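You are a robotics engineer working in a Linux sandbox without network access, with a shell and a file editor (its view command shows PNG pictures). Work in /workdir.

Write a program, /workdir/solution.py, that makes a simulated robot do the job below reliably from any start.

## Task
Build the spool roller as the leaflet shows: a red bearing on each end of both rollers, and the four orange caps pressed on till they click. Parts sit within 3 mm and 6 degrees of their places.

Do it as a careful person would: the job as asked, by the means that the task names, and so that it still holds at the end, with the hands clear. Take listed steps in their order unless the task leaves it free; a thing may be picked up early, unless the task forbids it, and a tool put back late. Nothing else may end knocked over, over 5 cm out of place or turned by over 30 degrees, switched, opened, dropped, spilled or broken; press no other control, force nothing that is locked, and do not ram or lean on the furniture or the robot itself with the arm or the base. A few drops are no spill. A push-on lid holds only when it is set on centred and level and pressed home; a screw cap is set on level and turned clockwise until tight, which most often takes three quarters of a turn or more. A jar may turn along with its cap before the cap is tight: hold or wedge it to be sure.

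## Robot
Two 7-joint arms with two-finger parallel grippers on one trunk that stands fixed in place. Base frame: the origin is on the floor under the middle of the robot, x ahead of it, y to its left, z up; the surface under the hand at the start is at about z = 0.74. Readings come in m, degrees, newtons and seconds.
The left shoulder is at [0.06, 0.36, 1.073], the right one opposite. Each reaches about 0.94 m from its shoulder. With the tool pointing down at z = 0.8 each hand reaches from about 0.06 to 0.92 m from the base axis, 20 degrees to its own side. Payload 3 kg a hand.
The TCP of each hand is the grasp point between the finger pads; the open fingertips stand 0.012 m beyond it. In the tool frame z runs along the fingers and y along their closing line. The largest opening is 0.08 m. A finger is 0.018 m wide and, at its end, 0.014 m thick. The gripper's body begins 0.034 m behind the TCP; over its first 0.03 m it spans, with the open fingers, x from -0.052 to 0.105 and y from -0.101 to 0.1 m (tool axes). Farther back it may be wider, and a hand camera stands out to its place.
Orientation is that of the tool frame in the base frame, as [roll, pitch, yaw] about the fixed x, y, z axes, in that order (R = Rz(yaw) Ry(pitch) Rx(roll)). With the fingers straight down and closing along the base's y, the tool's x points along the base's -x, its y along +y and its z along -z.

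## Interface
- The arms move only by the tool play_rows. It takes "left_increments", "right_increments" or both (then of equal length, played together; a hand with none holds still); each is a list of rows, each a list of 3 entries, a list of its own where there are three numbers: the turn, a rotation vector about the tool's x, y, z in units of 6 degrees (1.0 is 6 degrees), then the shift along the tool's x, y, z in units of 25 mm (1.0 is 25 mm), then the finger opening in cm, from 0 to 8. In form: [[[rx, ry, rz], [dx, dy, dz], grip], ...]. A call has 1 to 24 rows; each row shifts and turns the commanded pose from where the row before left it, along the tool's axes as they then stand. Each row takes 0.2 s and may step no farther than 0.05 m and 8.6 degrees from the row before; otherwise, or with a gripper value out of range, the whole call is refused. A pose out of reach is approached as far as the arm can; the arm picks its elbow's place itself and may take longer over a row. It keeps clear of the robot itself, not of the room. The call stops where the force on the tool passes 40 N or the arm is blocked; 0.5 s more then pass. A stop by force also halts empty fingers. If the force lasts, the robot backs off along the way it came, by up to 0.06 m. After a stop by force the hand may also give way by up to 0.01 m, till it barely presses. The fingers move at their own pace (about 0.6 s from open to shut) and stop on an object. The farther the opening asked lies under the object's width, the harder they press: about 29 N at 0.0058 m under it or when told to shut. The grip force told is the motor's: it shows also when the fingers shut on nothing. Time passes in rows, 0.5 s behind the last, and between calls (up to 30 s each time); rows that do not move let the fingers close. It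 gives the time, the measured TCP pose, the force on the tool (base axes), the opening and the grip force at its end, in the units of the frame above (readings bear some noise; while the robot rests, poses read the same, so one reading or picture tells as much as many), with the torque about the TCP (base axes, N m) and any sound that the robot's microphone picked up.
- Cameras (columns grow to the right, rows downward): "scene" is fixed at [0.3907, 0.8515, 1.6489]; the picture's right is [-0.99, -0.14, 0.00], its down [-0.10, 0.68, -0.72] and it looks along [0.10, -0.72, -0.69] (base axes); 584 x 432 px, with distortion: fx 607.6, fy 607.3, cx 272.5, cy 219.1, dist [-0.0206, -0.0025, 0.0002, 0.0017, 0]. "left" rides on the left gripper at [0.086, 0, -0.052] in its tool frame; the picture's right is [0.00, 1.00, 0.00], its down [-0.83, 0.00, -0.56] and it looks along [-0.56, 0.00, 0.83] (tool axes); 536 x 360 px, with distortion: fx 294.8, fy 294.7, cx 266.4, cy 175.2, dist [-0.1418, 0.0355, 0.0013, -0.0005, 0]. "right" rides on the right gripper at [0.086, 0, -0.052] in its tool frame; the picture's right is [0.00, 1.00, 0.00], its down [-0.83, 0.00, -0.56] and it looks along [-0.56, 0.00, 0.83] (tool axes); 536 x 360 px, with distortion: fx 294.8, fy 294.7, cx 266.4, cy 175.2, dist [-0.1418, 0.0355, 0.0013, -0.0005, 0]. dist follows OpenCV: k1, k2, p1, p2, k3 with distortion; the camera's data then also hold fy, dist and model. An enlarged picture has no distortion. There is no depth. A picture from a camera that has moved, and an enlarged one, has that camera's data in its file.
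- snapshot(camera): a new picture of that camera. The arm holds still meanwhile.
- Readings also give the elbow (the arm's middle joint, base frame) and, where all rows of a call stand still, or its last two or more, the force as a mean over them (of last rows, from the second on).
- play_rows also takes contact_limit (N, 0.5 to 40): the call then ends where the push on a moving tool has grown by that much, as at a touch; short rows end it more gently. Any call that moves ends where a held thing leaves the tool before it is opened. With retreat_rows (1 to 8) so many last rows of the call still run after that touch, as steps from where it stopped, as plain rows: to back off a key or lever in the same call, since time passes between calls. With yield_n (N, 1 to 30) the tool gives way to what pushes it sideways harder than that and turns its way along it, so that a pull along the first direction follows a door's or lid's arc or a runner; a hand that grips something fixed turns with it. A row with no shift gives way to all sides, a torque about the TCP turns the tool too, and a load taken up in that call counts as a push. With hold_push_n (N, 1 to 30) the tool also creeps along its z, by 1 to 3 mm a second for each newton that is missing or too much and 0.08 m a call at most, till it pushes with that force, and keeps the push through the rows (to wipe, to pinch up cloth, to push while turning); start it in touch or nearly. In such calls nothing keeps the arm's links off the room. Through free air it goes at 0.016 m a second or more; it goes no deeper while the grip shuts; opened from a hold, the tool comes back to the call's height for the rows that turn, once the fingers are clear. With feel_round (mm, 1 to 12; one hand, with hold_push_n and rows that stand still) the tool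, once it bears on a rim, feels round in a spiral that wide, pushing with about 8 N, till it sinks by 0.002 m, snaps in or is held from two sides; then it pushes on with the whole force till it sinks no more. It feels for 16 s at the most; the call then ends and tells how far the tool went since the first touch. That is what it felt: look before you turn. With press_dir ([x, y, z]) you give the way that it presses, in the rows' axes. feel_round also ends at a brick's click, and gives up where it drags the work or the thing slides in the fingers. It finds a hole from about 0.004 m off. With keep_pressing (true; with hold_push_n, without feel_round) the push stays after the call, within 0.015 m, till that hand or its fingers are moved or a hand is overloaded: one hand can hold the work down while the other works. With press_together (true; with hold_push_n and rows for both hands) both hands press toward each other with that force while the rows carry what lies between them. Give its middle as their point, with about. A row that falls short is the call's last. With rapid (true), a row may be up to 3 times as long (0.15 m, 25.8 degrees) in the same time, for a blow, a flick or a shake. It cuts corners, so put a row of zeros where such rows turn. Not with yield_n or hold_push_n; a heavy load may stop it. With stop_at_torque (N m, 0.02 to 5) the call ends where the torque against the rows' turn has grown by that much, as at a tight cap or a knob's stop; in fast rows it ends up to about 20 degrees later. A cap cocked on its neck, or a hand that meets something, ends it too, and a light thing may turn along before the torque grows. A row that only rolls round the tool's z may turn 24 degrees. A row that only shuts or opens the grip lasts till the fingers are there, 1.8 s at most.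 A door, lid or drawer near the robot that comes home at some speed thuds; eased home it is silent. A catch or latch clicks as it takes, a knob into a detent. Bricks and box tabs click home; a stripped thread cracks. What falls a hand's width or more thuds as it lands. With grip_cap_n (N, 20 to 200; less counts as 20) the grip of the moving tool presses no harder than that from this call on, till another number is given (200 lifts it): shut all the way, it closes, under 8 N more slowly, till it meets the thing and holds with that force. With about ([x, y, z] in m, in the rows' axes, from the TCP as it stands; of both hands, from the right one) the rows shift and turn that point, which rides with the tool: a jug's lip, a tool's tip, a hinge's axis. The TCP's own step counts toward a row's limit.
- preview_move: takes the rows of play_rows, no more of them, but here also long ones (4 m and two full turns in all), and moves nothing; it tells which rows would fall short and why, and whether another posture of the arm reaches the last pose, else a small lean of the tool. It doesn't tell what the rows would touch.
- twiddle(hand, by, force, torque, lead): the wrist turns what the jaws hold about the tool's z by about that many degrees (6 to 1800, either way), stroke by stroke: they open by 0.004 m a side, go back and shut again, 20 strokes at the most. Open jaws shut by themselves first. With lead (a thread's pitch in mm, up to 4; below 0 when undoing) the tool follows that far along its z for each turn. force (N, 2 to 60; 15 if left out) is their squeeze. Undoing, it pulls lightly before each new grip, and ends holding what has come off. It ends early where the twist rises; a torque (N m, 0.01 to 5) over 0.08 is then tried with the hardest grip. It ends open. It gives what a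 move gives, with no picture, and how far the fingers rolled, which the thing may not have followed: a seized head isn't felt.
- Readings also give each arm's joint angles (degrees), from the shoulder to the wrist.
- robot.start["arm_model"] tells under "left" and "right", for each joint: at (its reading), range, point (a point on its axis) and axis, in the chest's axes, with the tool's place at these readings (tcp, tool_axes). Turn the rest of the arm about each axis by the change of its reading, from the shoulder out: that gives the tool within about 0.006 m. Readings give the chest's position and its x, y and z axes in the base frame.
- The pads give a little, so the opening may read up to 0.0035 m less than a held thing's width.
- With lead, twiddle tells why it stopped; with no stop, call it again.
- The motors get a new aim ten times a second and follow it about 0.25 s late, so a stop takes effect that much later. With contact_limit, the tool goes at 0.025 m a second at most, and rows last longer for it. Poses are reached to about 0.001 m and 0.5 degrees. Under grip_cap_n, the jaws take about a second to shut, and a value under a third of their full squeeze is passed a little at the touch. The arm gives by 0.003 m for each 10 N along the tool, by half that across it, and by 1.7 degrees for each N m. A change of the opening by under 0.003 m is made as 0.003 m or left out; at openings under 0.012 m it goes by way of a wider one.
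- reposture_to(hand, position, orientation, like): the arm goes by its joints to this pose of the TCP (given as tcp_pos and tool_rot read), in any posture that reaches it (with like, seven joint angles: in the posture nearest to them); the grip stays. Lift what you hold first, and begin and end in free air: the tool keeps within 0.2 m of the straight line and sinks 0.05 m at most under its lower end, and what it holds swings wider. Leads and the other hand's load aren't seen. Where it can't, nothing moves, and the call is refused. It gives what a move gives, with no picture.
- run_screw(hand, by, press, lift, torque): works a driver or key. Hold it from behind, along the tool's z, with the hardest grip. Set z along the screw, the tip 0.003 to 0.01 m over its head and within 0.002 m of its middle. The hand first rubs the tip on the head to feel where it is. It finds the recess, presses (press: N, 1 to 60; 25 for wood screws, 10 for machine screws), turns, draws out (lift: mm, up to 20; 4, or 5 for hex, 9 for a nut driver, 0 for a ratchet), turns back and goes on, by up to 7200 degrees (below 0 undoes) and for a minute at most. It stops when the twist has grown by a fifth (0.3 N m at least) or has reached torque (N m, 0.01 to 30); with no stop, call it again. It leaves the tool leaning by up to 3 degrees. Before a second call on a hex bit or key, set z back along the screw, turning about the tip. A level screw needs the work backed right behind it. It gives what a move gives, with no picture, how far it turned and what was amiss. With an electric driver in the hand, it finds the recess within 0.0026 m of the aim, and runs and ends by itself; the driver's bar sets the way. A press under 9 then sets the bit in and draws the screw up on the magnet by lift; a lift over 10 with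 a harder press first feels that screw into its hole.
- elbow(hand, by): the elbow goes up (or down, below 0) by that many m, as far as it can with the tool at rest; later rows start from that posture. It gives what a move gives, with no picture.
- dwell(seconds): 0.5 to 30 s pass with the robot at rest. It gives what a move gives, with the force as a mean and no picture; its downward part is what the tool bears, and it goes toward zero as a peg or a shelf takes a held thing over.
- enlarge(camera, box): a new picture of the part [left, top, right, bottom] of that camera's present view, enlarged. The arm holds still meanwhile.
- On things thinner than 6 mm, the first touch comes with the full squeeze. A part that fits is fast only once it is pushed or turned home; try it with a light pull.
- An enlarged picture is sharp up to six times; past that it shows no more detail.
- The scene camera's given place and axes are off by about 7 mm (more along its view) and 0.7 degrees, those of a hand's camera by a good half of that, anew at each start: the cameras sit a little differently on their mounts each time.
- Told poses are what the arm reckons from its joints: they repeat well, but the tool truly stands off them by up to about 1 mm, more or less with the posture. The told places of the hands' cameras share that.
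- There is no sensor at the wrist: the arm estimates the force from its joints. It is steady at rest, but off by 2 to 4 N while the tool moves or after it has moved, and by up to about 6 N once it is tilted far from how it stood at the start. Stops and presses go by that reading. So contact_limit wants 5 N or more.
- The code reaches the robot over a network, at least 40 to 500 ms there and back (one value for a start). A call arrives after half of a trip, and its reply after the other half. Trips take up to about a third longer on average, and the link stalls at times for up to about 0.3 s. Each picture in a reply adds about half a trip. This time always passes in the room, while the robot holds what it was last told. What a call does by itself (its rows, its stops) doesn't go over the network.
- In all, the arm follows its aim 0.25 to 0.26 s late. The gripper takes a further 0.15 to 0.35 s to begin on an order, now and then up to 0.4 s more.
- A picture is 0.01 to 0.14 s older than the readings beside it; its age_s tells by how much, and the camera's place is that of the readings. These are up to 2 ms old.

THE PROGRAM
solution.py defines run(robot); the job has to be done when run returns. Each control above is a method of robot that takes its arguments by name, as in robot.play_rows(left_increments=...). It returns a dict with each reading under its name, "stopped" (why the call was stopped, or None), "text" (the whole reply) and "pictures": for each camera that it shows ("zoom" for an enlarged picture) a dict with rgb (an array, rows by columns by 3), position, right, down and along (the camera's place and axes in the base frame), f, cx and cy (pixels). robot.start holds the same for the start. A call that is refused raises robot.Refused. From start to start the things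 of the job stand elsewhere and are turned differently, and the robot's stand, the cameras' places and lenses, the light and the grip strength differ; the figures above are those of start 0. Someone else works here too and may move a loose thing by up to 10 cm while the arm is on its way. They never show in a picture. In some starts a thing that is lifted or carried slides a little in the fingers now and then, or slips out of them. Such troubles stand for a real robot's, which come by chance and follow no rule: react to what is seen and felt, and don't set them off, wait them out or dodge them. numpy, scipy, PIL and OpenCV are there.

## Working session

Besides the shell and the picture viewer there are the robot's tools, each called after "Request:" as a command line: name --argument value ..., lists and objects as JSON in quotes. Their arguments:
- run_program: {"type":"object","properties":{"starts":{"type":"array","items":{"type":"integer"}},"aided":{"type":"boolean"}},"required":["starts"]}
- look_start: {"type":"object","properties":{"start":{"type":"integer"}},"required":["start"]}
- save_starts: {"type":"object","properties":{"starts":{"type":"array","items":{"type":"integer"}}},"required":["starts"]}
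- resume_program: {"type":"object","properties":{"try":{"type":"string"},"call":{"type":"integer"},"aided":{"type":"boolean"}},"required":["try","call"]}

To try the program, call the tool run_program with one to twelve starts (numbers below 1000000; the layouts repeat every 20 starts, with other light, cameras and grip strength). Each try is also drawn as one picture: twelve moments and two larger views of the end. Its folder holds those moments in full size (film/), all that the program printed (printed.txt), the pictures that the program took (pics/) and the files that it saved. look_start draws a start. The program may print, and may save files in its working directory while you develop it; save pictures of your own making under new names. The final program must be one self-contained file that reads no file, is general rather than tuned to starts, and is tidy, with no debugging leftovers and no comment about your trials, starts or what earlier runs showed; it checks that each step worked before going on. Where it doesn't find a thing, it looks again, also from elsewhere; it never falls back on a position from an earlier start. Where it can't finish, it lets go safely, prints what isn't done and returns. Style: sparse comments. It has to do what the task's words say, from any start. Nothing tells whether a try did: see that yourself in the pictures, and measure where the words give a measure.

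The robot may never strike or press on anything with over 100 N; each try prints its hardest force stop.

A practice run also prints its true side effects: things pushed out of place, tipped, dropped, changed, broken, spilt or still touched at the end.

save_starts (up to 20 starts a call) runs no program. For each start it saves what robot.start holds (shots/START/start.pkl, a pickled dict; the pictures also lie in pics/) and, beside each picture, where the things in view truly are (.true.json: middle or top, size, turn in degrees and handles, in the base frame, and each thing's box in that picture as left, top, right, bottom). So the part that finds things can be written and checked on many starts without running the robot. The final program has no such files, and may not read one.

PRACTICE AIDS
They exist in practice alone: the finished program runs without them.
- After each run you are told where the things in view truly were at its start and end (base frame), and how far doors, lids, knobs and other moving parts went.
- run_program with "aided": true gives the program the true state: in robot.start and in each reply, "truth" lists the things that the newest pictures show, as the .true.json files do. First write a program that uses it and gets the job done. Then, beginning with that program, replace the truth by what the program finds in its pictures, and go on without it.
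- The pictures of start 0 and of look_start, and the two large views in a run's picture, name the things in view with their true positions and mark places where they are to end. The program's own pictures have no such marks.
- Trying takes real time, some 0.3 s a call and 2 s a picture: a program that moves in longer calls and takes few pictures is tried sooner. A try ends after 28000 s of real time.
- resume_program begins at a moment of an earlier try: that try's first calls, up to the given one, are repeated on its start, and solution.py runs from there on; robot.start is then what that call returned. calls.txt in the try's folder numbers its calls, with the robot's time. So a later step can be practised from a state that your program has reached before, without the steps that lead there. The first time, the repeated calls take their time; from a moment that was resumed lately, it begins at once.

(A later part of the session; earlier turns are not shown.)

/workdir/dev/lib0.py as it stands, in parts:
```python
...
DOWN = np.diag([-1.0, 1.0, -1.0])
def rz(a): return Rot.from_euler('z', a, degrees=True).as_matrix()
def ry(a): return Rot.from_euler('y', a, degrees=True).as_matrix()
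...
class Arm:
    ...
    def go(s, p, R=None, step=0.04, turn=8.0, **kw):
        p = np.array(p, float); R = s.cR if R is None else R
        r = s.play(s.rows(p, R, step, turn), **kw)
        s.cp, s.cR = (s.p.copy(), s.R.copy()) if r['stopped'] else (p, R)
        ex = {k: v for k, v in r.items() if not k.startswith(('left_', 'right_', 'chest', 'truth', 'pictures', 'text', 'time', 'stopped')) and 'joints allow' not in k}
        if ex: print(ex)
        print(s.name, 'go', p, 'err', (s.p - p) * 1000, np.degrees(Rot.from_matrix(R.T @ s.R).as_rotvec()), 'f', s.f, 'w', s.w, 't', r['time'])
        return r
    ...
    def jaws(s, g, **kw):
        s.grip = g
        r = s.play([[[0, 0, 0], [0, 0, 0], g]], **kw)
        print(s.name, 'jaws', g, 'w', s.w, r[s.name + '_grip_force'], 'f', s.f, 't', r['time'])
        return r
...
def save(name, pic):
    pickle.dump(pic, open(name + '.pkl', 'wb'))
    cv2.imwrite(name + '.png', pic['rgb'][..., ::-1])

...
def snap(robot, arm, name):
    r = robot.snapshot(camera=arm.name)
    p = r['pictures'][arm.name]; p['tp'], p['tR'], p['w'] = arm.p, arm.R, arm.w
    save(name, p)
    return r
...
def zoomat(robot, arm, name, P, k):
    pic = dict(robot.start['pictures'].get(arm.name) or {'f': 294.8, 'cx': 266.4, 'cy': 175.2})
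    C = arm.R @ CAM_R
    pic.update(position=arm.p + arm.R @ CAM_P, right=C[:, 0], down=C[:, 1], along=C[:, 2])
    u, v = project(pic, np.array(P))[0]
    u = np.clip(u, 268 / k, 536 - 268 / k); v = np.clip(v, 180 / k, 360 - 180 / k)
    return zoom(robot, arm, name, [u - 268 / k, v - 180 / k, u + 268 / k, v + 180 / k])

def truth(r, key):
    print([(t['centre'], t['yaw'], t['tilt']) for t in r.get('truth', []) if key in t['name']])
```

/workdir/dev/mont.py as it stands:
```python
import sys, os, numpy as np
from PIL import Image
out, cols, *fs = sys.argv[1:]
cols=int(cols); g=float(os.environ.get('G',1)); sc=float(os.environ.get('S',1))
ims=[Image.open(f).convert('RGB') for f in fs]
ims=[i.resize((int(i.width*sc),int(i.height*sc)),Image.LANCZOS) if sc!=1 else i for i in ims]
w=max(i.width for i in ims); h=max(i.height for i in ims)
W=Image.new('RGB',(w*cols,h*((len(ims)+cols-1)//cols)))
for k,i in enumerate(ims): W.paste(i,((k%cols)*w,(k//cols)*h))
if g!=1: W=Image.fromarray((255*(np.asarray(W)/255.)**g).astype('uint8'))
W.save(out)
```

Request:
run_program --starts '[0]' --aided true

```text
start 0: the program ran to its end; ended at 63 s after 59 calls; force stops 1, the hardest at 40 N; side effects: none; picture: runs/005_start0/film.png
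truly, at the start (base frame, m): white roller middle [0.66, 0.125, 0.771], turned -178.0 degrees; white roller middle [0.66, -0.285, 0.771], turned -178.0 degrees; red ball bearing middle [0.585, 0.07, 0.765], turned -180.0 degrees; red ball bearing middle [0.585, 0.15, 0.765], turned -180.0 degrees; red ball bearing middle [0.585, -0.23, 0.765], turned -180.0 degrees; red ball bearing middle [0.585, -0.31, 0.765], turned -180.0 degrees; orange bearing cap middle [0.452, 0.064, 0.757], turned -158.0 degrees; orange bearing cap middle [0.489, 0.222, 0.758], turned 58.0 degrees; orange bearing cap middle [0.537, -0.241, 0.758], turned 161.0 degrees; orange bearing cap middle [0.486, -0.316, 0.758], turned -37.0 degrees; black roller frame middle [0.58, -0.08, 0.769], turned -90.0 degrees; spool roller kit board middle [0.58, -0.08, 0.753], turned -90.0 degrees
truly, at the end (base frame, m): white roller middle [0.66, 0.125, 0.771], turned -20.0 degrees; white roller middle [0.538, -0.078, 0.78], turned -180.0 degrees; red ball bearing middle [0.585, 0.07, 0.765], turned -111.0 degrees; red ball bearing middle [0.585, 0.15, 0.765], turned -111.0 degrees; red ball bearing middle [0.538, -0.128, 0.78], turned -106.0 degrees; red ball bearing middle [0.585, -0.31, 0.765], turned -111.0 degrees; orange bearing cap middle [0.452, 0.064, 0.757], turned -158.0 degrees; orange bearing cap middle [0.489, 0.222, 0.758], turned 59.0 degrees; orange bearing cap middle [0.54, -0.243, 0.758], turned 166.0 degrees; orange bearing cap middle [0.486, -0.316, 0.758], turned -37.0 degrees; black roller frame middle [0.58, -0.079, 0.769], turned -90.0 degrees; spool roller kit board middle [0.58, -0.08, 0.753], turned -90.0 degrees; leaflet middle [0.876, -0.1, 0.873], turned -106.0 degrees
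2.7] w 0.0246 t 48.0
right jaws 3.2 w 0.0316 0.0 f [1.4 0.1 1. ] t 49.8
{'stops so far': '1, the hardest at 40 N'}
right go [ 0.538  -0.157   0.7885] err [ 0.2 -1.  -2.4] [ 0.1    -0.1     0.0001] f [0.5 0.  0.7] w 0.0316 t 50.7
right jaws 1.3 w 0.0128 0.2 f [ 0.5 -0.5  0.2] t 52.0
[([0.585, 0.07, 0.765], -72.0, 90), ([0.585, 0.15, 0.765], -72.0, 90), ([0.538, -0.141, 0.78], 0.0, 90), ([0.585, -0.31, 0.765], -72.0, 90)]
{'stops so far': '1, the hardest at 40 N'}
right go [ 0.538 -0.137  0.787] err [ 0.  -4.4 -0.7] [-0.0001  0.1     0.1   ] f [ 0.  -8.   5.3] w 0.0128 t 55.1
time: 55.1
left_tcp_pos: [0.4499, 0.4002, 1.1004]
left_tool_rot: [180.0, 0.0, -180.0]
left_ft_force: [1.9, 0.7, -1.0]
left_moment: [-0.15, 0.06, 0.06]
left_grip_width: 0.08
left_grip_force: 0.1
left_joint angles: [7.2, -29.4, -11.7, 142.9, -6.2, 66.1, -0.5]
left_elbow: [-0.0219, 0.387, 1.388]
right_tcp_pos: [0.538, -0.1414, 0.7863]
right_tool_rot: [180.0, -0.1, -90.1]
right_ft_force: [0.0, -8.0, 5.3]
right_moment: [-0.07, 0.05, 0.05]
right_grip_width: 0.0128
right_grip_force: 0.4
right_joint angles: [9.2, 27.7, 13.5, 130.6, -16.1, 23.2, -53.8]
right_elbow: [0.272, -0.306, 1.315]
right joints allow a turn about the tool's z of: [220.0, -180.0]
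chest position: [-0.0001, -0.0002, 1.073]
chest axes: [[1.0, 0.0, 0.0], [0.0, 1.0, 0.0002], [0.0, -0.0002, 1.0]]
stops so far: 1, the hardest at 40 N
[([0.585, 0.07, 0.765], -11.0, 90), ([0.585, 0.15, 0.765], -11.0, 90), ([0.538, -0.128, 0.78], -132.0, 90), ([0.585, -0.31, 0.765], -12.0, 90)]
{'stops so far': '1, the hardest at 40 N'}
right go [ 0.538  -0.154   0.7885] err [-0.5 -1.2 -2.2] [ 0.1    -0.1     0.0001] f [-0.4  1.4  0.3] w 0.0128 t 56.3
{'stops so far': '1, the hardest at 40 N'}
right go [ 0.538  -0.154   0.8315] err [-0.6 -1.8 -1.9] [ 0.1    -0.1     0.0001] f [-0.1  0.7  0.4] w 0.0128 t 57.3
right jaws 8 w 0.0795 0.1 f [-0.1  0.8  0.8] t 59.0
{'stops so far': '1, the hardest at 40 N'}
right go [ 0.5797 -0.129   0.8483] err [ 0.3688 -1.6    -2.2933] [-0.2121  0.1999  0.1658] f [ 1.7 -1.  -1.7] w 0.0795 t 62.1
[([0.66, 0.125, 0.771], -20.0, 90), ([0.538, -0.078, 0.78], -180.0, 90), ([0.585, 0.07, 0.765], -111.0, 90), ([0.585, 0.15, 0.765], -111.0, 90), ([0.538, -0.128, 0.78], -106.0, 90), ([0.585, -0.31, 0.765], -111.0, 90), ([0.452, 0.064, 0.757], -158.0, 90), ([0.489, 0.222, 0.758], 59.0, 90), ([0.54, -0.243, 0.758], 166.0, 90), ([0.486, -0.316, 0.758], -37.0, 90), ([0.58, -0.079, 0.769], -90.0, 0), ([0.58, -0.08, 0.753], -90.0, 0)]
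```

```bash
cd /workdir/runs/005_start0; grep -v "stops so far" printed.txt | cut -c1-420 | head -52; G=0.7 python3 ../../dev/mont.py /workdir/pics/m.png 3 r0.png r1.png r2.png b0.png b1.png b2.png b3.png b4.png b5.png
```

```text
left go [0.45 0.4  1.1 ] err [0.1 0.6 0.7] [ 0.2    -0.1     0.0002] f [ 1.4 -0.8 -0.8] w 0.08 t 2.0
{'stopped': None, 'text': 'right hand would fall short: row 3, 4 (row 3: joint 2, 7 at its end (1 is at the shoulder); short by 0.002 m and 3.0 degrees; another posture of the arm reaches the last pose)', 'right hand would fall short': 'row 3, 4 (row 3: joint 2, 7 at its end (1 is at the shoulder); short by 0.002 m and 3.0 degrees; another posture of the arm reaches the last pose)', 'truth': [{'name': 'white roller',
{'stopped': None, 'text': 'right hand would fall short: row 1 (row 1: joint 4 at its end (1 is at the shoulder); short by 0.092 m and 0.0 degrees; no clear posture reaches the last pose from here; it does with the tool turned by [0.0, 15.0, 0.0] degrees about the base axes)', 'right hand would fall short': 'row 1 (row 1: joint 4 at its end (1 is at the shoulder); short by 0.092 m and 0.0 degrees; no clear posture rea
{'stopped': None, 'text': 'every row is in reach', 'every row is in reach': '', 'truth': [{'name': 'white roller', 'centre': [0.66, 0.125, 0.771], 'size': [0.028, 0.028, 0.112], 'yaw': -178.0, 'tilt': 90, 'foot_top_z': [0.757, 0.785]}, {'name': 'white roller', 'centre': [0.66, -0.285, 0.771], 'size': [0.028, 0.028, 0.112], 'yaw': -178.0, 'tilt': 90, 'foot_top_z': [0.757, 0.785]}, {'name': 'red ball bearing', 'centre'
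right go [ 0.6454 -0.284   0.839 ] err [0.5538 0.7    0.0297] [ 0.101   0.2099 -0.4538] f [ 0.1 -0.7  1.8] w 0.0319 t 5.5
right go [ 0.6558 -0.284   0.7961] err [ 0.1582 -0.3     0.037 ] [ 0.1002  0.1747 -0.1395] f [0.8 1.3 2.3] w 0.0319 t 6.6
right go [ 0.6558 -0.284   0.7901] err [ 0.0582  0.     -0.063 ] [ 0.2002  0.1746 -0.1397] f [-0.7  0.5  1.1] w 0.0319 t 7.5
right go [ 0.6592 -0.284   0.7744] err [-0.0684  0.6     0.2874] [-0.0003 -0.3142 -0.0354] f [-0.2  1.4  2.5] w 0.0319 t 8.4
right jaws 0 w 0.0191 28.7 f [-0.7  0.   0.5] t 9.6
right go [ 0.66   -0.284   0.8265] err [ 0.2 -0.9 -0.5] [-0.3003 -0.3141 -0.0363] f [-0.3  1.1  0.1] w 0.0191 t 10.7
right go [ 0.538  -0.079   0.8265] err [0.2 0.4 0.7] [ 0.2003 -0.1997  0.2003] f [ 0.1  1.  -0.6] w 0.0191 t 12.6
right go [ 0.538  -0.079   0.8175] err [0.1 0.1 0.3] [ 0.2002 -0.1998  0.1003] f [ 0.2  0.9 -0.4] w 0.0191 t 13.4
right go [ 0.538  -0.079   0.8115] err [-0.1  0.3  1.1] [ 0.2002 -0.1998  0.1003] f [-0.2  0.4  0.4] w 0.0191 t 14.3
right go [ 0.538  -0.079   0.8175] err [ 0.8  0.  -0.8] [-0.3998 -0.2003  0.0993] f [ 0.1  0.1 -0.9] w 0.0191 t 15.1
right go [ 0.538  -0.079   0.8115] err [ 1.   0.1 -0.5] [-0.2998 -0.2003  0.0995] f [0.6 0.3 1.2] w 0.0191 t 16.0
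right go [ 0.538  -0.079   0.8175] err [-0.2 -0.5 -0.7] [-0.3003  0.3997  0.101 ] f [ 1.8 -0.2 -1.8] w 0.0191 t 16.9
right go [ 0.538  -0.079   0.8115] err [-0.4 -0.1  0.4] [-0.2003  0.2998  0.1005] f [1.3 0.7 0.6] w 0.0191 t 17.8
right go [ 0.538  -0.079   0.8175] err [-0.2 -0.4 -0.4] [ 0.199  -0.3007 -0.3995] f [ 0.5  0.3 -0.7] w 0.0191 t 18.6
STOP stopped in row 10 (right hand): the force on the tool changed by as much as was asked; the commanded pose now lies on the row's line, as far along as the tool got
right go [ 0.538  -0.079   0.7805] err [ 0.3 -0.1  2.3] [ 0.1995 -0.2005 -0.2997] f [-1.2  0.2  0.4] w 0.0191 t 21.9
right jaws 3.2 w 0.0319 0.0 f [-0.5  0.2  0.6] t 23.4
right go [ 0.538  -0.079   0.8315] err [-0.1 -0.3 -0.4] [ 0.1003 -0.1998  0.2002] f [1.1 0.2 0.1] w 0.0319 t 24.4
[([0.66, 0.125, 0.771], -145.0, 90), ([0.538, -0.081, 0.78], -180.0, 90), ([0.58, -0.08, 0.769], -90.0, 0), ([0.58, -0.08, 0.753], -90.0, 0)]
right go [ 0.585  -0.234   0.8315] err [-0.6  0.1  0.1] [ 0.1 -0.  -0. ] f [0.4 0.3 1. ] w 0.038 t 26.4
right go [ 0.585  -0.234   0.7975] err [0.  0.8 0.3] [ 0.2     0.1    -0.0002] f [0.8 0.4 0.7] w 0.038 t 27.3
right go [ 0.585  -0.234   0.7915] err [-0.1  0.4  0.3] [ 0.1     0.2    -0.0002] f [ 1.1 -0.6  0.6] w 0.038 t 28.3
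right go [ 0.585  -0.234   0.7975] err [-0.3 -0.2 -0.3] [ 0.1     0.1    -0.0001] f [-0.6  0.2  0.7] w 0.038 t 29.2
right go [ 0.585  -0.234   0.7915] err [-0.5  0.1 -0.2] [ 0.1     0.2    -0.0002] f [1.1 0.5 1.8] w 0.038 t 30.0
right go [ 0.585  -0.234   0.7975] err [ 0.3 -1.   0.3] [ 0.  -0.3 -0. ] f [ 0.3  0.7 -0.4] w 0.038 t 30.9
right go [ 0.585  -0.234   0.7915] err [ 0.1 -0.4  0.1] [ 0.  -0.3 -0. ] f [ 0.2 -0.7  1.6] w 0.038 t 31.9
right go [ 0.585  -0.234   0.7975] err [-0.3  0.4  0.6] [-0.3     0.2     0.0005] f [ 0.1  0.5 -0.6] w 0.038 t 32.9
STOP stopped in row 1 (right hand): the force on the tool passed its limit at 40 N (the readings are from after the stop); the commanded pose is now the measured one
right go [ 0.585  -0.234   0.7725] err [-0.8 -0.4  4.5] [-0.5  0.  -0. ] f [ 0.4 -0.3  2.7] w 0.038 t 34.2
right jaws 0 w 0.0246 29.4 f [1.4 0.  2.9] t 35.5
right go [ 0.585  -0.234   0.8115] err [-0.4 -0.3 -0.4] [ 0.1001 -0.0999  0.1001] f [1.  0.1 1.1] w 0.0246 t 36.6
right go [ 0.538  -0.149   0.8115] err [ 0.2 -0.8 -0.3] [0.1    0.0001 0.1   ] f [1.  0.5 0.5] w 0.0246 t 37.9
right go [ 0.538  -0.149   0.8075] err [ 0.2 -0.1 -0.5] [ 0.1    -0.1     0.0001] f [0.7 0.  1.2] w 0.0246 t 38.8
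right go [ 0.538  -0.149   0.8015] err [ 0.2 -0.2 -0.5] [ 0.1001 -0.0999  0.1001] f [0.3 1.5 1.1] w 0.0246 t 39.6
right go [ 0.538  -0.149   0.8075] err [-0.3 -0.3  0.3] [ 0.1    -0.1     0.0001] f [-0.2 -0.1 -0.6] w 0.0246 t 40.5
right go [ 0.538  -0.149   0.8015] err [-0.1  0.4 -0.2] [ 0.1001 -0.0999  0.1001] f [-0.1  1.2  0.9] w 0.0246 t 41.4
right go [ 0.538  -0.149   0.8075] err [-0.1  0.2 -0.1] [-0.4004  0.4996  0.1017] f [ 1.3  0.5 -0.1] w 0.0246 t 42.4
right go [ 0.538  -0.149   0.8015] err [-0.3  0.3  0.6] [-0.3004  0.4997  0.1013] f [0.  0.1 0. ] w 0.0246 t 43.3
right go [ 0.538  -0.149   0.8075] err [-0.2 -0.9 -0.6] [ 0.0996 -0.1004 -0.4999] f [ 0.3 -0.1  0.4] w 0.0246 t 44.2
STOP stopped in row 6 (right hand): the force on the tool changed by as much as was asked; the commanded pose now lies on the row's line, as far along as the tool got
right go [ 0.538 -0.149  0.787] err [ 0.3 -0.7  6. ] [ 0.0997 -0.1003 -0.3999] f [0.5 0.6 1.5] w 0.0246 t 46.3
STOP stopped in row 5 (right hand): the force on the tool changed by as much as was asked; the commanded pose now lies on the row's line, as far along as the tool got
right go [ 0.538  -0.1405  0.787 ] err [ 0.3 -4.8  6.2] [ 0.1    -0.1     0.0001] f [-0.2  0.8  2.7] w 0.0246 t 48.0
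right jaws 3.2 w 0.0316 0.0 f [1.4 0.1 1. ] t 49.8
right go [ 0.538  -0.157   0.7885] err [ 0.2 -1.  -2.4] [ 0.1    -0.1     0.0001] f [0.5 0.  0.7] w 0.0316 t 50.7
right jaws 1.3 w 0.0128 0.2 f [ 0.5 -0.5  0.2] t 52.0
[([0.585, 0.07, 0.765], -72.0, 90), ([0.585, 0.15, 0.765], -72.0, 90), ([0.538, -0.141, 0.78], 0.0, 90), ([0.585, -0.31, 0.765], -72.0, 90)]
right go [ 0.538 -0.137  0.787] err [ 0.  -4.4 -0.7] [-0.0001  0.1     0.1   ] f [ 0.  -8.   5.3] w 0.0128 t 55.1
```

View /workdir/pics/m.png

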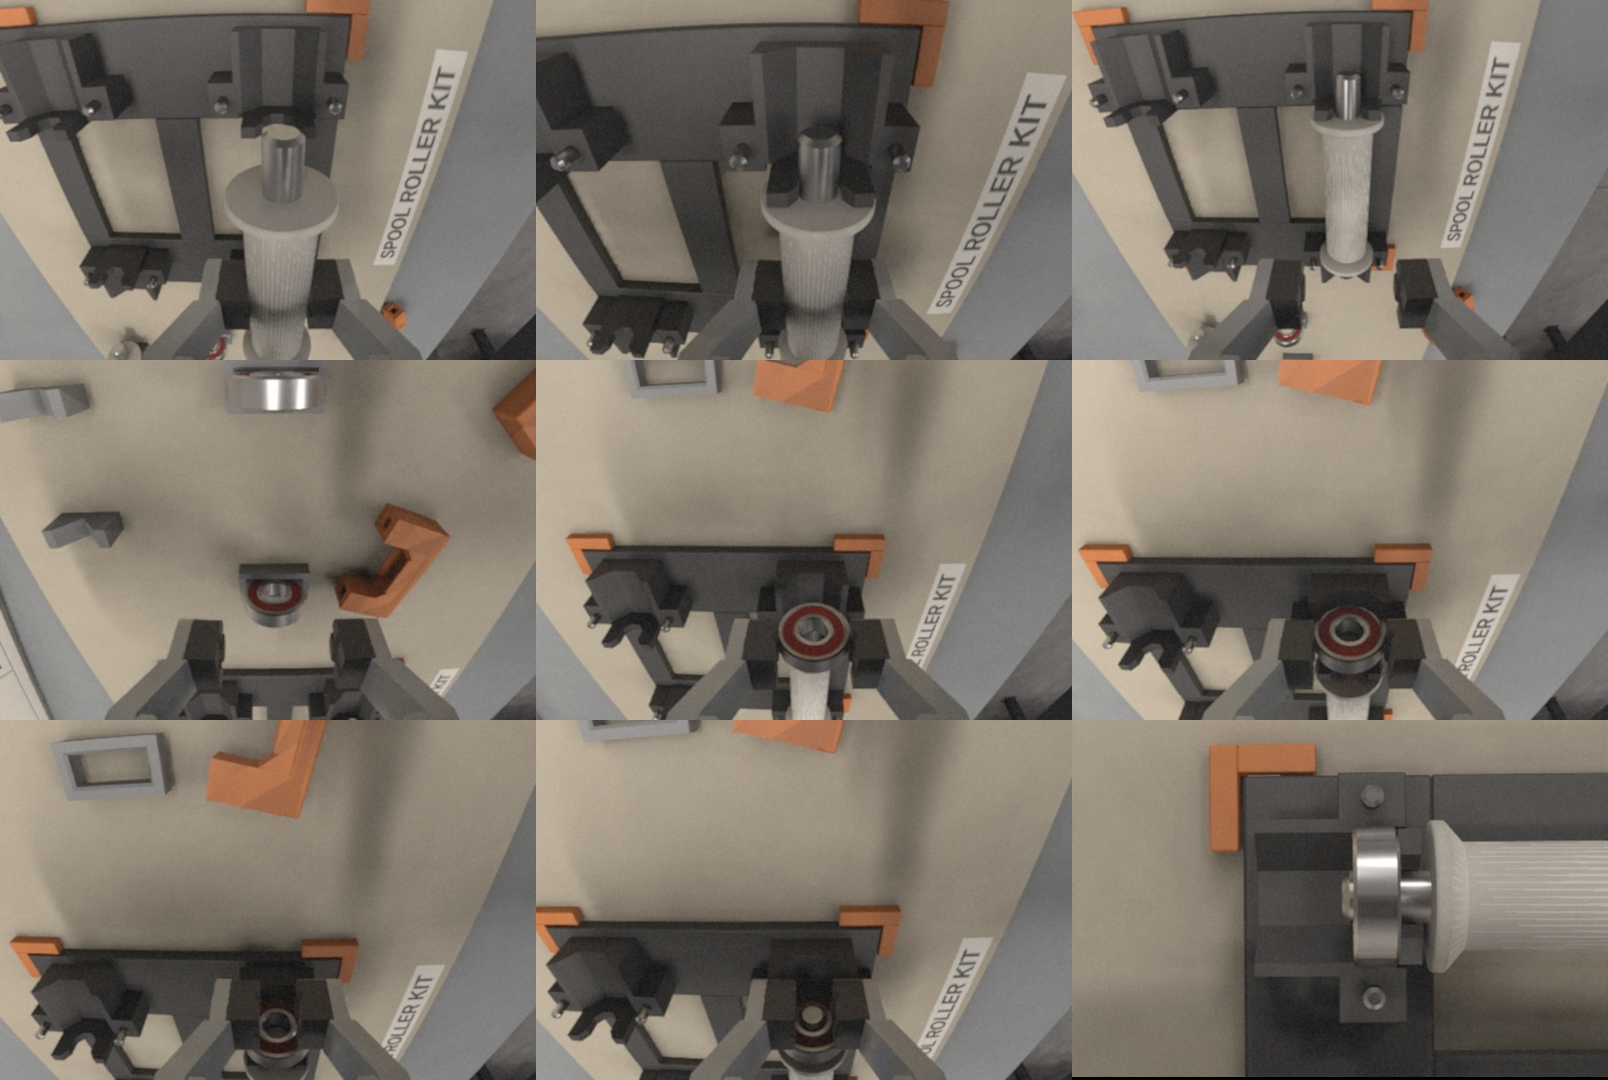

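```bash
cd /workdir; cat > dev/exp5.py <<'EOF'
def run(robot):
    L, R = Arm(robot, 'left'), Arm(robot, 'right')
    K = np.array([0.58, -0.0785, 0.7515])
    k = lambda *a: K + np.array(a) / 1000
    Rg = rz(-37) @ DOWN
    P = np.array([0.486, -0.315, 0.7515 + 0.0135]) + Rg @ [0.0104, 0, 0]
    R.grip = 5.8
    R.go(P + [0, 0, 0.07], Rg)
    R.go(P + [0, 0, 0.02], Rg)
    R.go(P, Rg, step=0.005, contact_limit=8)
    R.jaws(0)
    R.go(P + [0, 0, 0.08], Rg)
    zoomat(robot, R, 'a0', R.p + [0, 0, -0.008], 2)
    RA = rz(90) @ ry(-45) @ DOWN; RB = rz(-90) @ ry(-45) @ DOWN
    H = np.array([0.54, -0.08, 0.88])
    R.go(H, RA)
    pb = H + RA @ [0.002 - 0.0255, 0, 0.0072]
    L.grip = 6
    L.go(pb + RB @ [0, 0, -0.06] + [0, 0.05, 0.02], RB)
    L.go(pb + RB @ [0, 0, -0.03], RB)
    snap(robot, L, 'h0'); snap(robot, R, 'h1')
    L.go(pb, RB, step=0.005, contact_limit=8)
    snap(robot, L, 'h2'); snap(robot, R, 'h3')
    r = robot.snapshot(camera='scene'); save('h4', r['pictures']['scene'])
    L.jaws(0)
    R.jaws(6)
    R.go(H + RA @ [0, 0, -0.05], RA)
    R.go([0.5, -0.35, 0.95], rz(45) @ DOWN)
    G = rz(-90) @ DOWN
    L.go(k(-42, -49.4, 21.5 + 25.5 + 30), G)
    zoomat(robot, L, 'a1', L.p + [0, 0, -0.02], 1.8)
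    L.go(k(-42, -49.4, 21.5 + 25.5 + 10), G)
    zoomat(robot, L, 'a2', L.p + [0, 0, -0.02], 1.8)
    r = L.go(k(-42, -49.4, 21.5 + 25.5 - 2), G, step=0.002, contact_limit=6)
    truth(zoomat(robot, L, 'a3', L.p + [0, 0, -0.02], 1.8), 'cap')
EOF
cat dev/lib0.py dev/exp5.py > solution.py; tail -3 runs/005_start0/calls.txt
```

```text
57 59.0 s play_rows
58 62.1 s play_rows
59 62.4 s enlarge
```

Request:
resume_program --try "005_start0" --call 58 --aided true

```text
start 0: the program ran to its end; ended at 93 s after 25 calls; force stops 1, the hardest at 40 N; side effects: roller cap3 is still touched; picture: runs/006_start0/film.png
truly, at the start (base frame, m): white roller middle [0.66, 0.125, 0.771], turned -178.0 degrees; white roller middle [0.66, -0.285, 0.771], turned -178.0 degrees; red ball bearing middle [0.585, 0.07, 0.765], turned -180.0 degrees; red ball bearing middle [0.585, 0.15, 0.765], turned -180.0 degrees; red ball bearing middle [0.585, -0.23, 0.765], turned -180.0 degrees; red ball bearing middle [0.585, -0.31, 0.765], turned -180.0 degrees; orange bearing cap middle [0.452, 0.064, 0.757], turned -158.0 degrees; orange bearing cap middle [0.489, 0.222, 0.758], turned 58.0 degrees; orange bearing cap middle [0.537, -0.241, 0.758], turned 161.0 degrees; orange bearing cap middle [0.486, -0.316, 0.758], turned -37.0 degrees; black roller frame middle [0.58, -0.08, 0.769], turned -90.0 degrees; spool roller kit board middle [0.58, -0.08, 0.753], turned -90.0 degrees
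truly, at the end (base frame, m): white roller middle [0.66, 0.125, 0.771], turned -40.0 degrees; white roller middle [0.538, -0.078, 0.78], turned -180.0 degrees; red ball bearing middle [0.585, 0.07, 0.765], turned -110.0 degrees; red ball bearing middle [0.585, 0.15, 0.765], turned -110.0 degrees; red ball bearing middle [0.538, -0.128, 0.78], turned -156.0 degrees; red ball bearing middle [0.585, -0.31, 0.765], turned -110.0 degrees; orange bearing cap middle [0.452, 0.064, 0.757], turned -158.0 degrees; orange bearing cap middle [0.489, 0.222, 0.758], turned 59.0 degrees; orange bearing cap middle [0.54, -0.243, 0.758], turned 166.0 degrees; orange bearing cap middle [0.538, -0.129, 0.792], turned -90.0 degrees; black roller frame middle [0.58, -0.079, 0.769], turned -90.0 degrees; spool roller kit board middle [0.58, -0.08, 0.753], turned -90.0 degrees; leaflet middle [0.876, -0.1, 0.873], turned -106.0 degrees
 hardest at 40 N'}
right go [ 0.4777 -0.3087  0.835 ] err [0.6058 0.0411 1.1   ] [-0.1    -0.2    -0.0002] f [0.7 1.1 1.3] w 0.0577 t 64.3
{'stops so far': '1, the hardest at 40 N'}
right go [ 0.4777 -0.3087  0.785 ] err [ 1.1058 -0.5589  0.3   ] [ 0.0998 -0.1002 -0.1999] f [0.5 0.6 1.5] w 0.0577 t 65.4
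{'stops so far': '1, the hardest at 40 N'}
right go [ 0.4777 -0.3087  0.765 ] err [ 0.2058 -0.2589  0.4   ] [ 0.0998 -0.1002 -0.1999] f [0.4 1.2 1. ] w 0.0577 t 67.0
right jaws 0 w 0.0476 29.2 f [0.6 1.  0.7] t 68.6
{'stops so far': '1, the hardest at 40 N'}
right go [ 0.4777 -0.3087  0.845 ] err [ 0.5058 -0.6589  0.1   ] [ 0.2    -0.0003 -0.2   ] f [0.5 0.5 0.1] w 0.0476 t 69.7
{'stops so far': '1, the hardest at 40 N'}
right go [ 0.54 -0.08  0.88] err [-0.8 -0.7  0.1] [ 0.1 -0.  -0. ] f [-0.1  0.1  0.5] w 0.0476 t 74.0
{'stops so far': '1, the hardest at 40 N'}
left go [0.54   0.0341 0.954 ] err [-0.4    -0.1346  0.3478] [ 0.1586 -0.0004 -0.1414] f [-1.1 -0.6 -0.3] w 0.06 t 77.3
{'stops so far': '1, the hardest at 40 N'}
left go [ 0.54   -0.0371  0.9127] err [-0.6     0.0786  0.461 ] [ 0.1877 -0.1007 -0.2116] f [ 1.5  0.8 -0.4] w 0.06 t 78.5
{'stops so far': '1, the hardest at 40 N'}
left go [ 0.54   -0.0583  0.8915] err [-0.4    -0.1082  0.1742] [ 0.1585 -0.1004 -0.141 ] f [0.7 0.8 0.5] w 0.06 t 81.0
left jaws 0 w 0.0473 29.1 f [0.1 0.9 0.6] t 83.5
right jaws 6 w 0.0597 0.1 f [-0.4  2.   0.6] t 84.6
{'stops so far': '1, the hardest at 40 N'}
right go [ 0.54   -0.1154  0.9154] err [-0.2     0.5553 -0.2553] [-0.2826  0.1    -0.2831] f [0.3 1.3 0.1] w 0.0597 t 85.7
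{'stops so far': '1, the hardest at 40 N'}
right go [ 0.5  -0.35  0.95] err [ 0.1 -0.2  0.4] [ 0.3    -0.2     0.0005] f [0.7 1.7 0.3] w 0.0597 t 87.9
{'stops so far': '1, the hardest at 40 N'}
left go [ 0.538  -0.1279  0.8285] err [ 0.6 -0.2  1.2] [-0.   0.1  0. ] f [1.2 4.2 0.8] w 0.0473 t 89.8
{'stops so far': '1, the hardest at 40 N'}
left go [ 0.538  -0.1279  0.8085] err [ 0.3 -0.9  1. ] [ 0.1    -0.1     0.0001] f [2.6 1.5 1.2] w 0.0473 t 90.9
STOP stopped in row 6 (left hand): the force on the tool changed by as much as was asked; the commanded pose now lies on the row's line, as far along as the tool got
{'stops so far': '1, the hardest at 40 N'}
left go [ 0.538  -0.1279  0.7965] err [ 0.5 -0.6  8.5] [0.1 0.  0. ] f [2.9 1.4 1.7] w 0.0473 t 93.0
[([0.452, 0.064, 0.757], -158.0, 90), ([0.489, 0.222, 0.758], 59.0, 90), ([0.54, -0.243, 0.758], 166.0, 90), ([0.538, -0.129, 0.792], -90.0, 0)]
```

```bash
cd /workdir/runs/006_start0; G=0.7 python3 ../../dev/mont.py /workdir/pics/m.png 3 a0.png h0.png h1.png h2.png h3.png h4.png a1.png a2.png a3.png; tail -3 calls.txt
```

```text
81 91.1 s enlarge
82 93.0 s play_rows
83 93.2 s enlarge
```

View /workdir/pics/m.png

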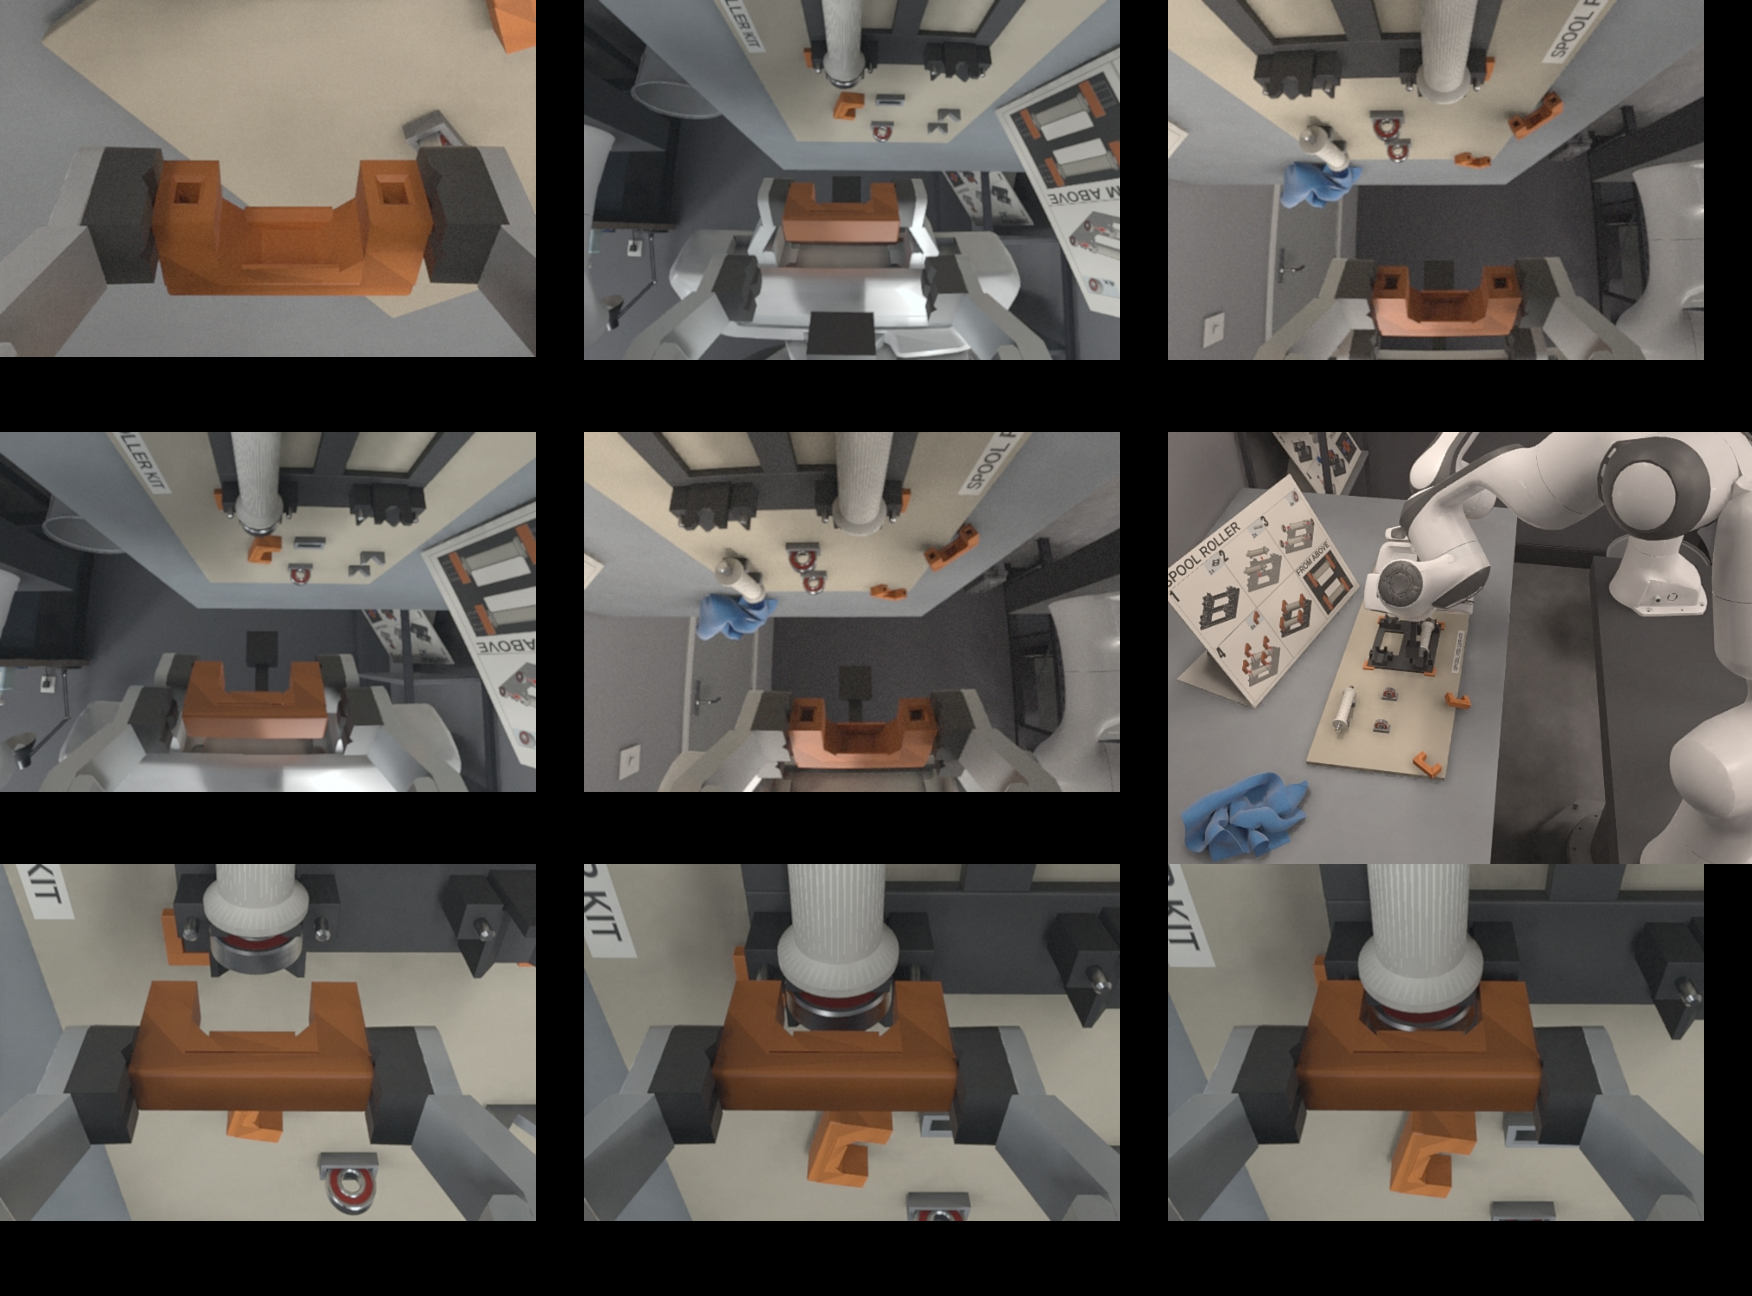

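```bash
cd /workdir; cat > dev/exp6.py <<'EOF'
def run(robot):
    L, R = Arm(robot, 'left'), Arm(robot, 'right')
    L.grip = 0
    for i in range(9):
        r = L.go(L.cp + [0, 0, -0.0015], step=0.002)
        print(L.p, r['left_moment'])
        if L.f[2] > 30: break
    print(r['text'])
    truth(zoomat(robot, L, 'a0', L.p + [0, 0, -0.02], 1.8), 'cap')
    L.go(L.p + [0, 0, 0.003])
    L.jaws(5.8)
    L.go(L.p + [0, 0, 0.03])
    truth(zoomat(robot, L, 'a1', L.p + [0, 0, -0.04], 1.8), 'cap')
    top = L.p - [0, 0, 0.019]
    L.jaws(1.5)
    r = L.go(top - [0, 0, 0.012], step=0.002, contact_limit=30)
    print(r['text'])
    L.go(L.p + [0, 0, 0.03])
    truth(zoomat(robot, L, 'a2', L.p + [0, 0, -0.04], 1.8), 'cap')
EOF
cat dev/lib0.py dev/exp6.py | sed 's/if ex: print(ex)/ex.pop("stops so far", 0); ex and print(ex)/' > solution.py
```

```text
(no output)
```

Request:
resume_program --try "006_start0" --call 82 --aided true

```text
start 0: the program ran to its end; ended at 111 s after 18 calls; force stops 0; side effects: none; picture: runs/007_start0/film.png
truly, at the start (base frame, m): white roller middle [0.66, 0.125, 0.771], turned -178.0 degrees; white roller middle [0.66, -0.285, 0.771], turned -178.0 degrees; red ball bearing middle [0.585, 0.07, 0.765], turned -180.0 degrees; red ball bearing middle [0.585, 0.15, 0.765], turned -180.0 degrees; red ball bearing middle [0.585, -0.23, 0.765], turned -180.0 degrees; red ball bearing middle [0.585, -0.31, 0.765], turned -180.0 degrees; orange bearing cap middle [0.452, 0.064, 0.757], turned -158.0 degrees; orange bearing cap middle [0.489, 0.222, 0.758], turned 58.0 degrees; orange bearing cap middle [0.537, -0.241, 0.758], turned 161.0 degrees; orange bearing cap middle [0.486, -0.316, 0.758], turned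 -37.0 degrees; black roller frame middle [0.58, -0.08, 0.769], turned -90.0 degrees; spool roller kit board middle [0.58, -0.08, 0.753], turned -90.0 degrees
truly, at the end (base frame, m): white roller middle [0.66, 0.125, 0.771], turned -134.0 degrees; white roller middle [0.538, -0.079, 0.78], turned -180.0 degrees; red ball bearing middle [0.585, 0.07, 0.765], turned -117.0 degrees; red ball bearing middle [0.585, 0.15, 0.765], turned -117.0 degrees; red ball bearing middle [0.538, -0.129, 0.78], turned -13.0 degrees; red ball bearing middle [0.585, -0.31, 0.765], turned -117.0 degrees; orange bearing cap middle [0.452, 0.064, 0.757], turned -158.0 degrees; orange bearing cap middle [0.489, 0.222, 0.758], turned 59.0 degrees; orange bearing cap middle [0.54, -0.243, 0.758], turned 166.0 degrees; orange bearing cap middle [0.538, -0.123, 0.793], turned -90.0 degrees; black roller frame middle [0.58, -0.08, 0.769], turned -90.0 degrees; spool roller kit board middle [0.58, -0.08, 0.753], turned -90.0 degrees; leaflet middle [0.876, -0.1, 0.873], turned -106.0 degrees
force: [-3.0, 5.7, 26.4]
left_moment: [0.06, 0.35, 0.07]
left_grip_width: 0.0473
left_grip_force: 29.3
left_joint angles: [75.3, 51.3, -35.3, 92.4, 37.4, 48.5, -65.3]
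left_elbow: [0.18, 0.0933, 1.2182]
right_tcp_pos: [0.4996, -0.3498, 0.9508]
right_tool_rot: [-179.6, 0.1, -134.8]
right_ft_force: [0.4, 0.3, 0.9]
right_moment: [-0.12, 0.12, -0.06]
right_grip_width: 0.0597
right_grip_force: 0.1
right_joint angles: [-23.4, -8.3, 25.2, 147.3, 5.2, 40.0, -47.6]
right_elbow: [0.0998, -0.3389, 1.396]
left joints allow a turn about the tool's z of: [190.0, -190.0]
chest position: [-0.0007, 0.0002, 1.0731]
chest axes: [[1.0, 0.0, 0.0006], [0.0, 1.0, -0.0002], [-0.0006, 0.0002, 1.0]]
stops so far: 1, the hardest at 40 N
[([0.452, 0.064, 0.757], -158.0, 90), ([0.489, 0.222, 0.758], 65.0, 90), ([0.54, -0.243, 0.758], 170.0, 90), ([0.539, -0.127, 0.793], -90.0, 0)]
left go [ 0.5389 -0.1287  0.8094] err [-1.   0.2 -0.6] [0. 0. 0.] f [ 2.1  2.3 -0.5] w 0.0473 t 102.0
left jaws 5.8 w 0.0583 0.1 f [ 2.1  2.3 -0.4] t 103.0
left go [ 0.5379 -0.1285  0.8389] err [-0.5  0.9 -0.4] [0. 0. 0.] f [ 0.4  2.6 -0.8] w 0.0583 t 103.9
[([0.452, 0.064, 0.757], -158.0, 90), ([0.489, 0.222, 0.758], 59.0, 90), ([0.54, -0.243, 0.758], 166.0, 90), ([0.538, -0.124, 0.793], -91.0, 11)]
left jaws 1.5 w 0.0148 0.1 f [ 0.5  2.2 -0.1] t 105.6
left go [ 0.5374 -0.1276  0.8075] err [-0.8 -2.9 10.6] [-0.0996 -0.4999  0.1004] f [-4.4  2.6 20.6] w 0.0148 t 109.5
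time: 109.5
left_tcp_pos: [0.5366, -0.1305, 0.8181]
left_tool_rot: [180.0, 0.5, 89.9]
left_ft_force: [-4.4, 2.6, 20.6]
left_moment: [-0.42, 0.22, 0.07]
left_grip_width: 0.0148
left_grip_force: 0.1
left_joint angles: [76.0, 49.9, -35.9, 93.1, 37.0, 49.0, -65.2]
left_elbow: [0.1759, 0.0951, 1.2249]
right_tcp_pos: [0.4997, -0.3499, 0.9507]
right_tool_rot: [-179.6, 0.1, -134.8]
right_ft_force: [0.5, 0.0, 1.1]
right_moment: [0.03, 0.04, 0.08]
right_grip_width: 0.0597
right_grip_force: 0.2
right_joint angles: [-23.4, -8.3, 25.2, 147.3, 5.2, 40.0, -47.6]
right_elbow: [0.0998, -0.3389, 1.396]
left joints allow a turn about the tool's z of: [190.0, -190.0]
chest position: [-0.0007, 0.0001, 1.0729]
chest axes: [[1.0, 0.0, 0.0005], [0.0, 1.0, -0.0001], [-0.0005, 0.0001, 1.0]]
stops so far: 1, the hardest at 40 N
left go [ 0.5366 -0.1305  0.8481] err [-0.1  1.9 -0.4] [0. 0. 0.] f [ 1.2  1.6 -2.3] w 0.0148 t 110.5
[([0.452, 0.064, 0.757], -158.0, 90), ([0.489, 0.222, 0.758], 59.0, 90), ([0.54, -0.243, 0.758], 166.0, 90), ([0.538, -0.123, 0.793], -90.0, 11)]
```

```bash
cd /workdir/runs/007_start0; grep -v "^right\|^chest\|^left_\(el\|jo\)" printed.txt | cut -c1-250; G=0.7 python3 ../../dev/mont.py /workdir/pics/m.png 3 a0.png a1.png a2.png
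```

```text
left go [ 0.5387 -0.1288  0.8052] err [-0.1  0.6  1.3] [-0.1    -0.1     0.0001] f [3.7 1.7 5.6] w 0.0473 t 93.7
[ 0.5386 -0.1282  0.8065] [-0.02, 0.22, 0.03]
left go [ 0.5387 -0.1288  0.8037] err [0.  0.4 2.8] [-0.1    -0.1     0.0001] f [1.2 1.9 7.6] w 0.0473 t 94.6
[ 0.5387 -0.1284  0.8065] [-0.01, 0.24, 0.04]
left go [ 0.5387 -0.1288  0.8022] err [0.1 0.3 4.3] [-0.1    -0.1     0.0001] f [0.2 2.7 9.6] w 0.0473 t 95.5
[ 0.5388 -0.1285  0.8065] [0.0, 0.22, 0.06]
left go [ 0.5387 -0.1288  0.8007] err [0.2 0.2 5.8] [-0.1    -0.1     0.0001] f [ 0.8  3.8 13. ] w 0.0473 t 96.3
[ 0.5389 -0.1286  0.8065] [0.02, 0.24, 0.02]
left go [ 0.5387 -0.1288  0.7992] err [0.2 0.2 7.3] [-0.1    -0.1     0.0001] f [ 0.1  4.6 15.2] w 0.0473 t 97.2
[ 0.5389 -0.1286  0.8065] [0.03, 0.28, 0.04]
left go [ 0.5387 -0.1288  0.7977] err [0.2 0.1 8.8] [-0.1    -0.1     0.0001] f [-1.2  5.5 18.9] w 0.0473 t 98.1
[ 0.5389 -0.1287  0.8065] [0.06, 0.31, 0.06]
left go [ 0.5387 -0.1288  0.7962] err [ 0.3  0.1 10.3] [-0.1    -0.3     0.0003] f [-0.8  3.8 20.3] w 0.0473 t 99.0
[ 0.539  -0.1287  0.8065] [0.01, 0.33, 0.07]
left go [ 0.5387 -0.1288  0.7947] err [ 0.1  0.1 11.7] [-0.1003 -0.3001 -0.0997] f [-2.2  5.  24.4] w 0.0473 t 99.8
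[ 0.5388 -0.1287  0.8064] [0.05, 0.36, 0.06]
left go [ 0.5387 -0.1288  0.7932] err [ 0.2  0.1 13.2] [-0.1003 -0.3001 -0.0997] f [-3.   5.7 26.4] w 0.0473 t 100.7
[ 0.5389 -0.1287  0.8064] [0.06, 0.35, 0.07]
time: 100.7
left_tcp_pos: [0.5389, -0.1287, 0.8064]
left_tool_rot: [180.0, 0.3, 90.1]
left_ft_force: [-3.0, 5.7, 26.4]
left_moment: [0.06, 0.35, 0.07]
left_grip_width: 0.0473
left_grip_force: 29.3
left joints allow a turn about the tool's z of: [190.0, -190.0]
stops so far: 1, the hardest at 40 N
[([0.452, 0.064, 0.757], -158.0, 90), ([0.489, 0.222, 0.758], 65.0, 90), ([0.54, -0.243, 0.758], 170.0, 90), ([0.539, -0.127, 0.793], -90.0, 0)]
left go [ 0.5389 -0.1287  0.8094] err [-1.   0.2 -0.6] [0. 0. 0.] f [ 2.1  2.3 -0.5] w 0.0473 t 102.0
left jaws 5.8 w 0.0583 0.1 f [ 2.1  2.3 -0.4] t 103.0
left go [ 0.5379 -0.1285  0.8389] err [-0.5  0.9 -0.4] [0. 0. 0.] f [ 0.4  2.6 -0.8] w 0.0583 t 103.9
[([0.452, 0.064, 0.757], -158.0, 90), ([0.489, 0.222, 0.758], 59.0, 90), ([0.54, -0.243, 0.758], 166.0, 90), ([0.538, -0.124, 0.793], -91.0, 11)]
left jaws 1.5 w 0.0148 0.1 f [ 0.5  2.2 -0.1] t 105.6
left go [ 0.5374 -0.1276  0.8075] err [-0.8 -2.9 10.6] [-0.0996 -0.4999  0.1004] f [-4.4  2.6 20.6] w 0.0148 t 109.5
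time: 109.5
left_tcp_pos: [0.5366, -0.1305, 0.8181]
left_tool_rot: [180.0, 0.5, 89.9]
left_ft_force: [-4.4, 2.6, 20.6]
left_moment: [-0.42, 0.22, 0.07]
left_grip_width: 0.0148
left_grip_force: 0.1
left joints allow a turn about the tool's z of: [190.0, -190.0]
stops so far: 1, the hardest at 40 N
left go [ 0.5366 -0.1305  0.8481] err [-0.1  1.9 -0.4] [0. 0. 0.] f [ 1.2  1.6 -2.3] w 0.0148 t 110.5
[([0.452, 0.064, 0.757], -158.0, 90), ([0.489, 0.222, 0.758], 59.0, 90), ([0.54, -0.243, 0.758], 166.0, 90), ([0.538, -0.123, 0.793], -90.0, 11)]
```

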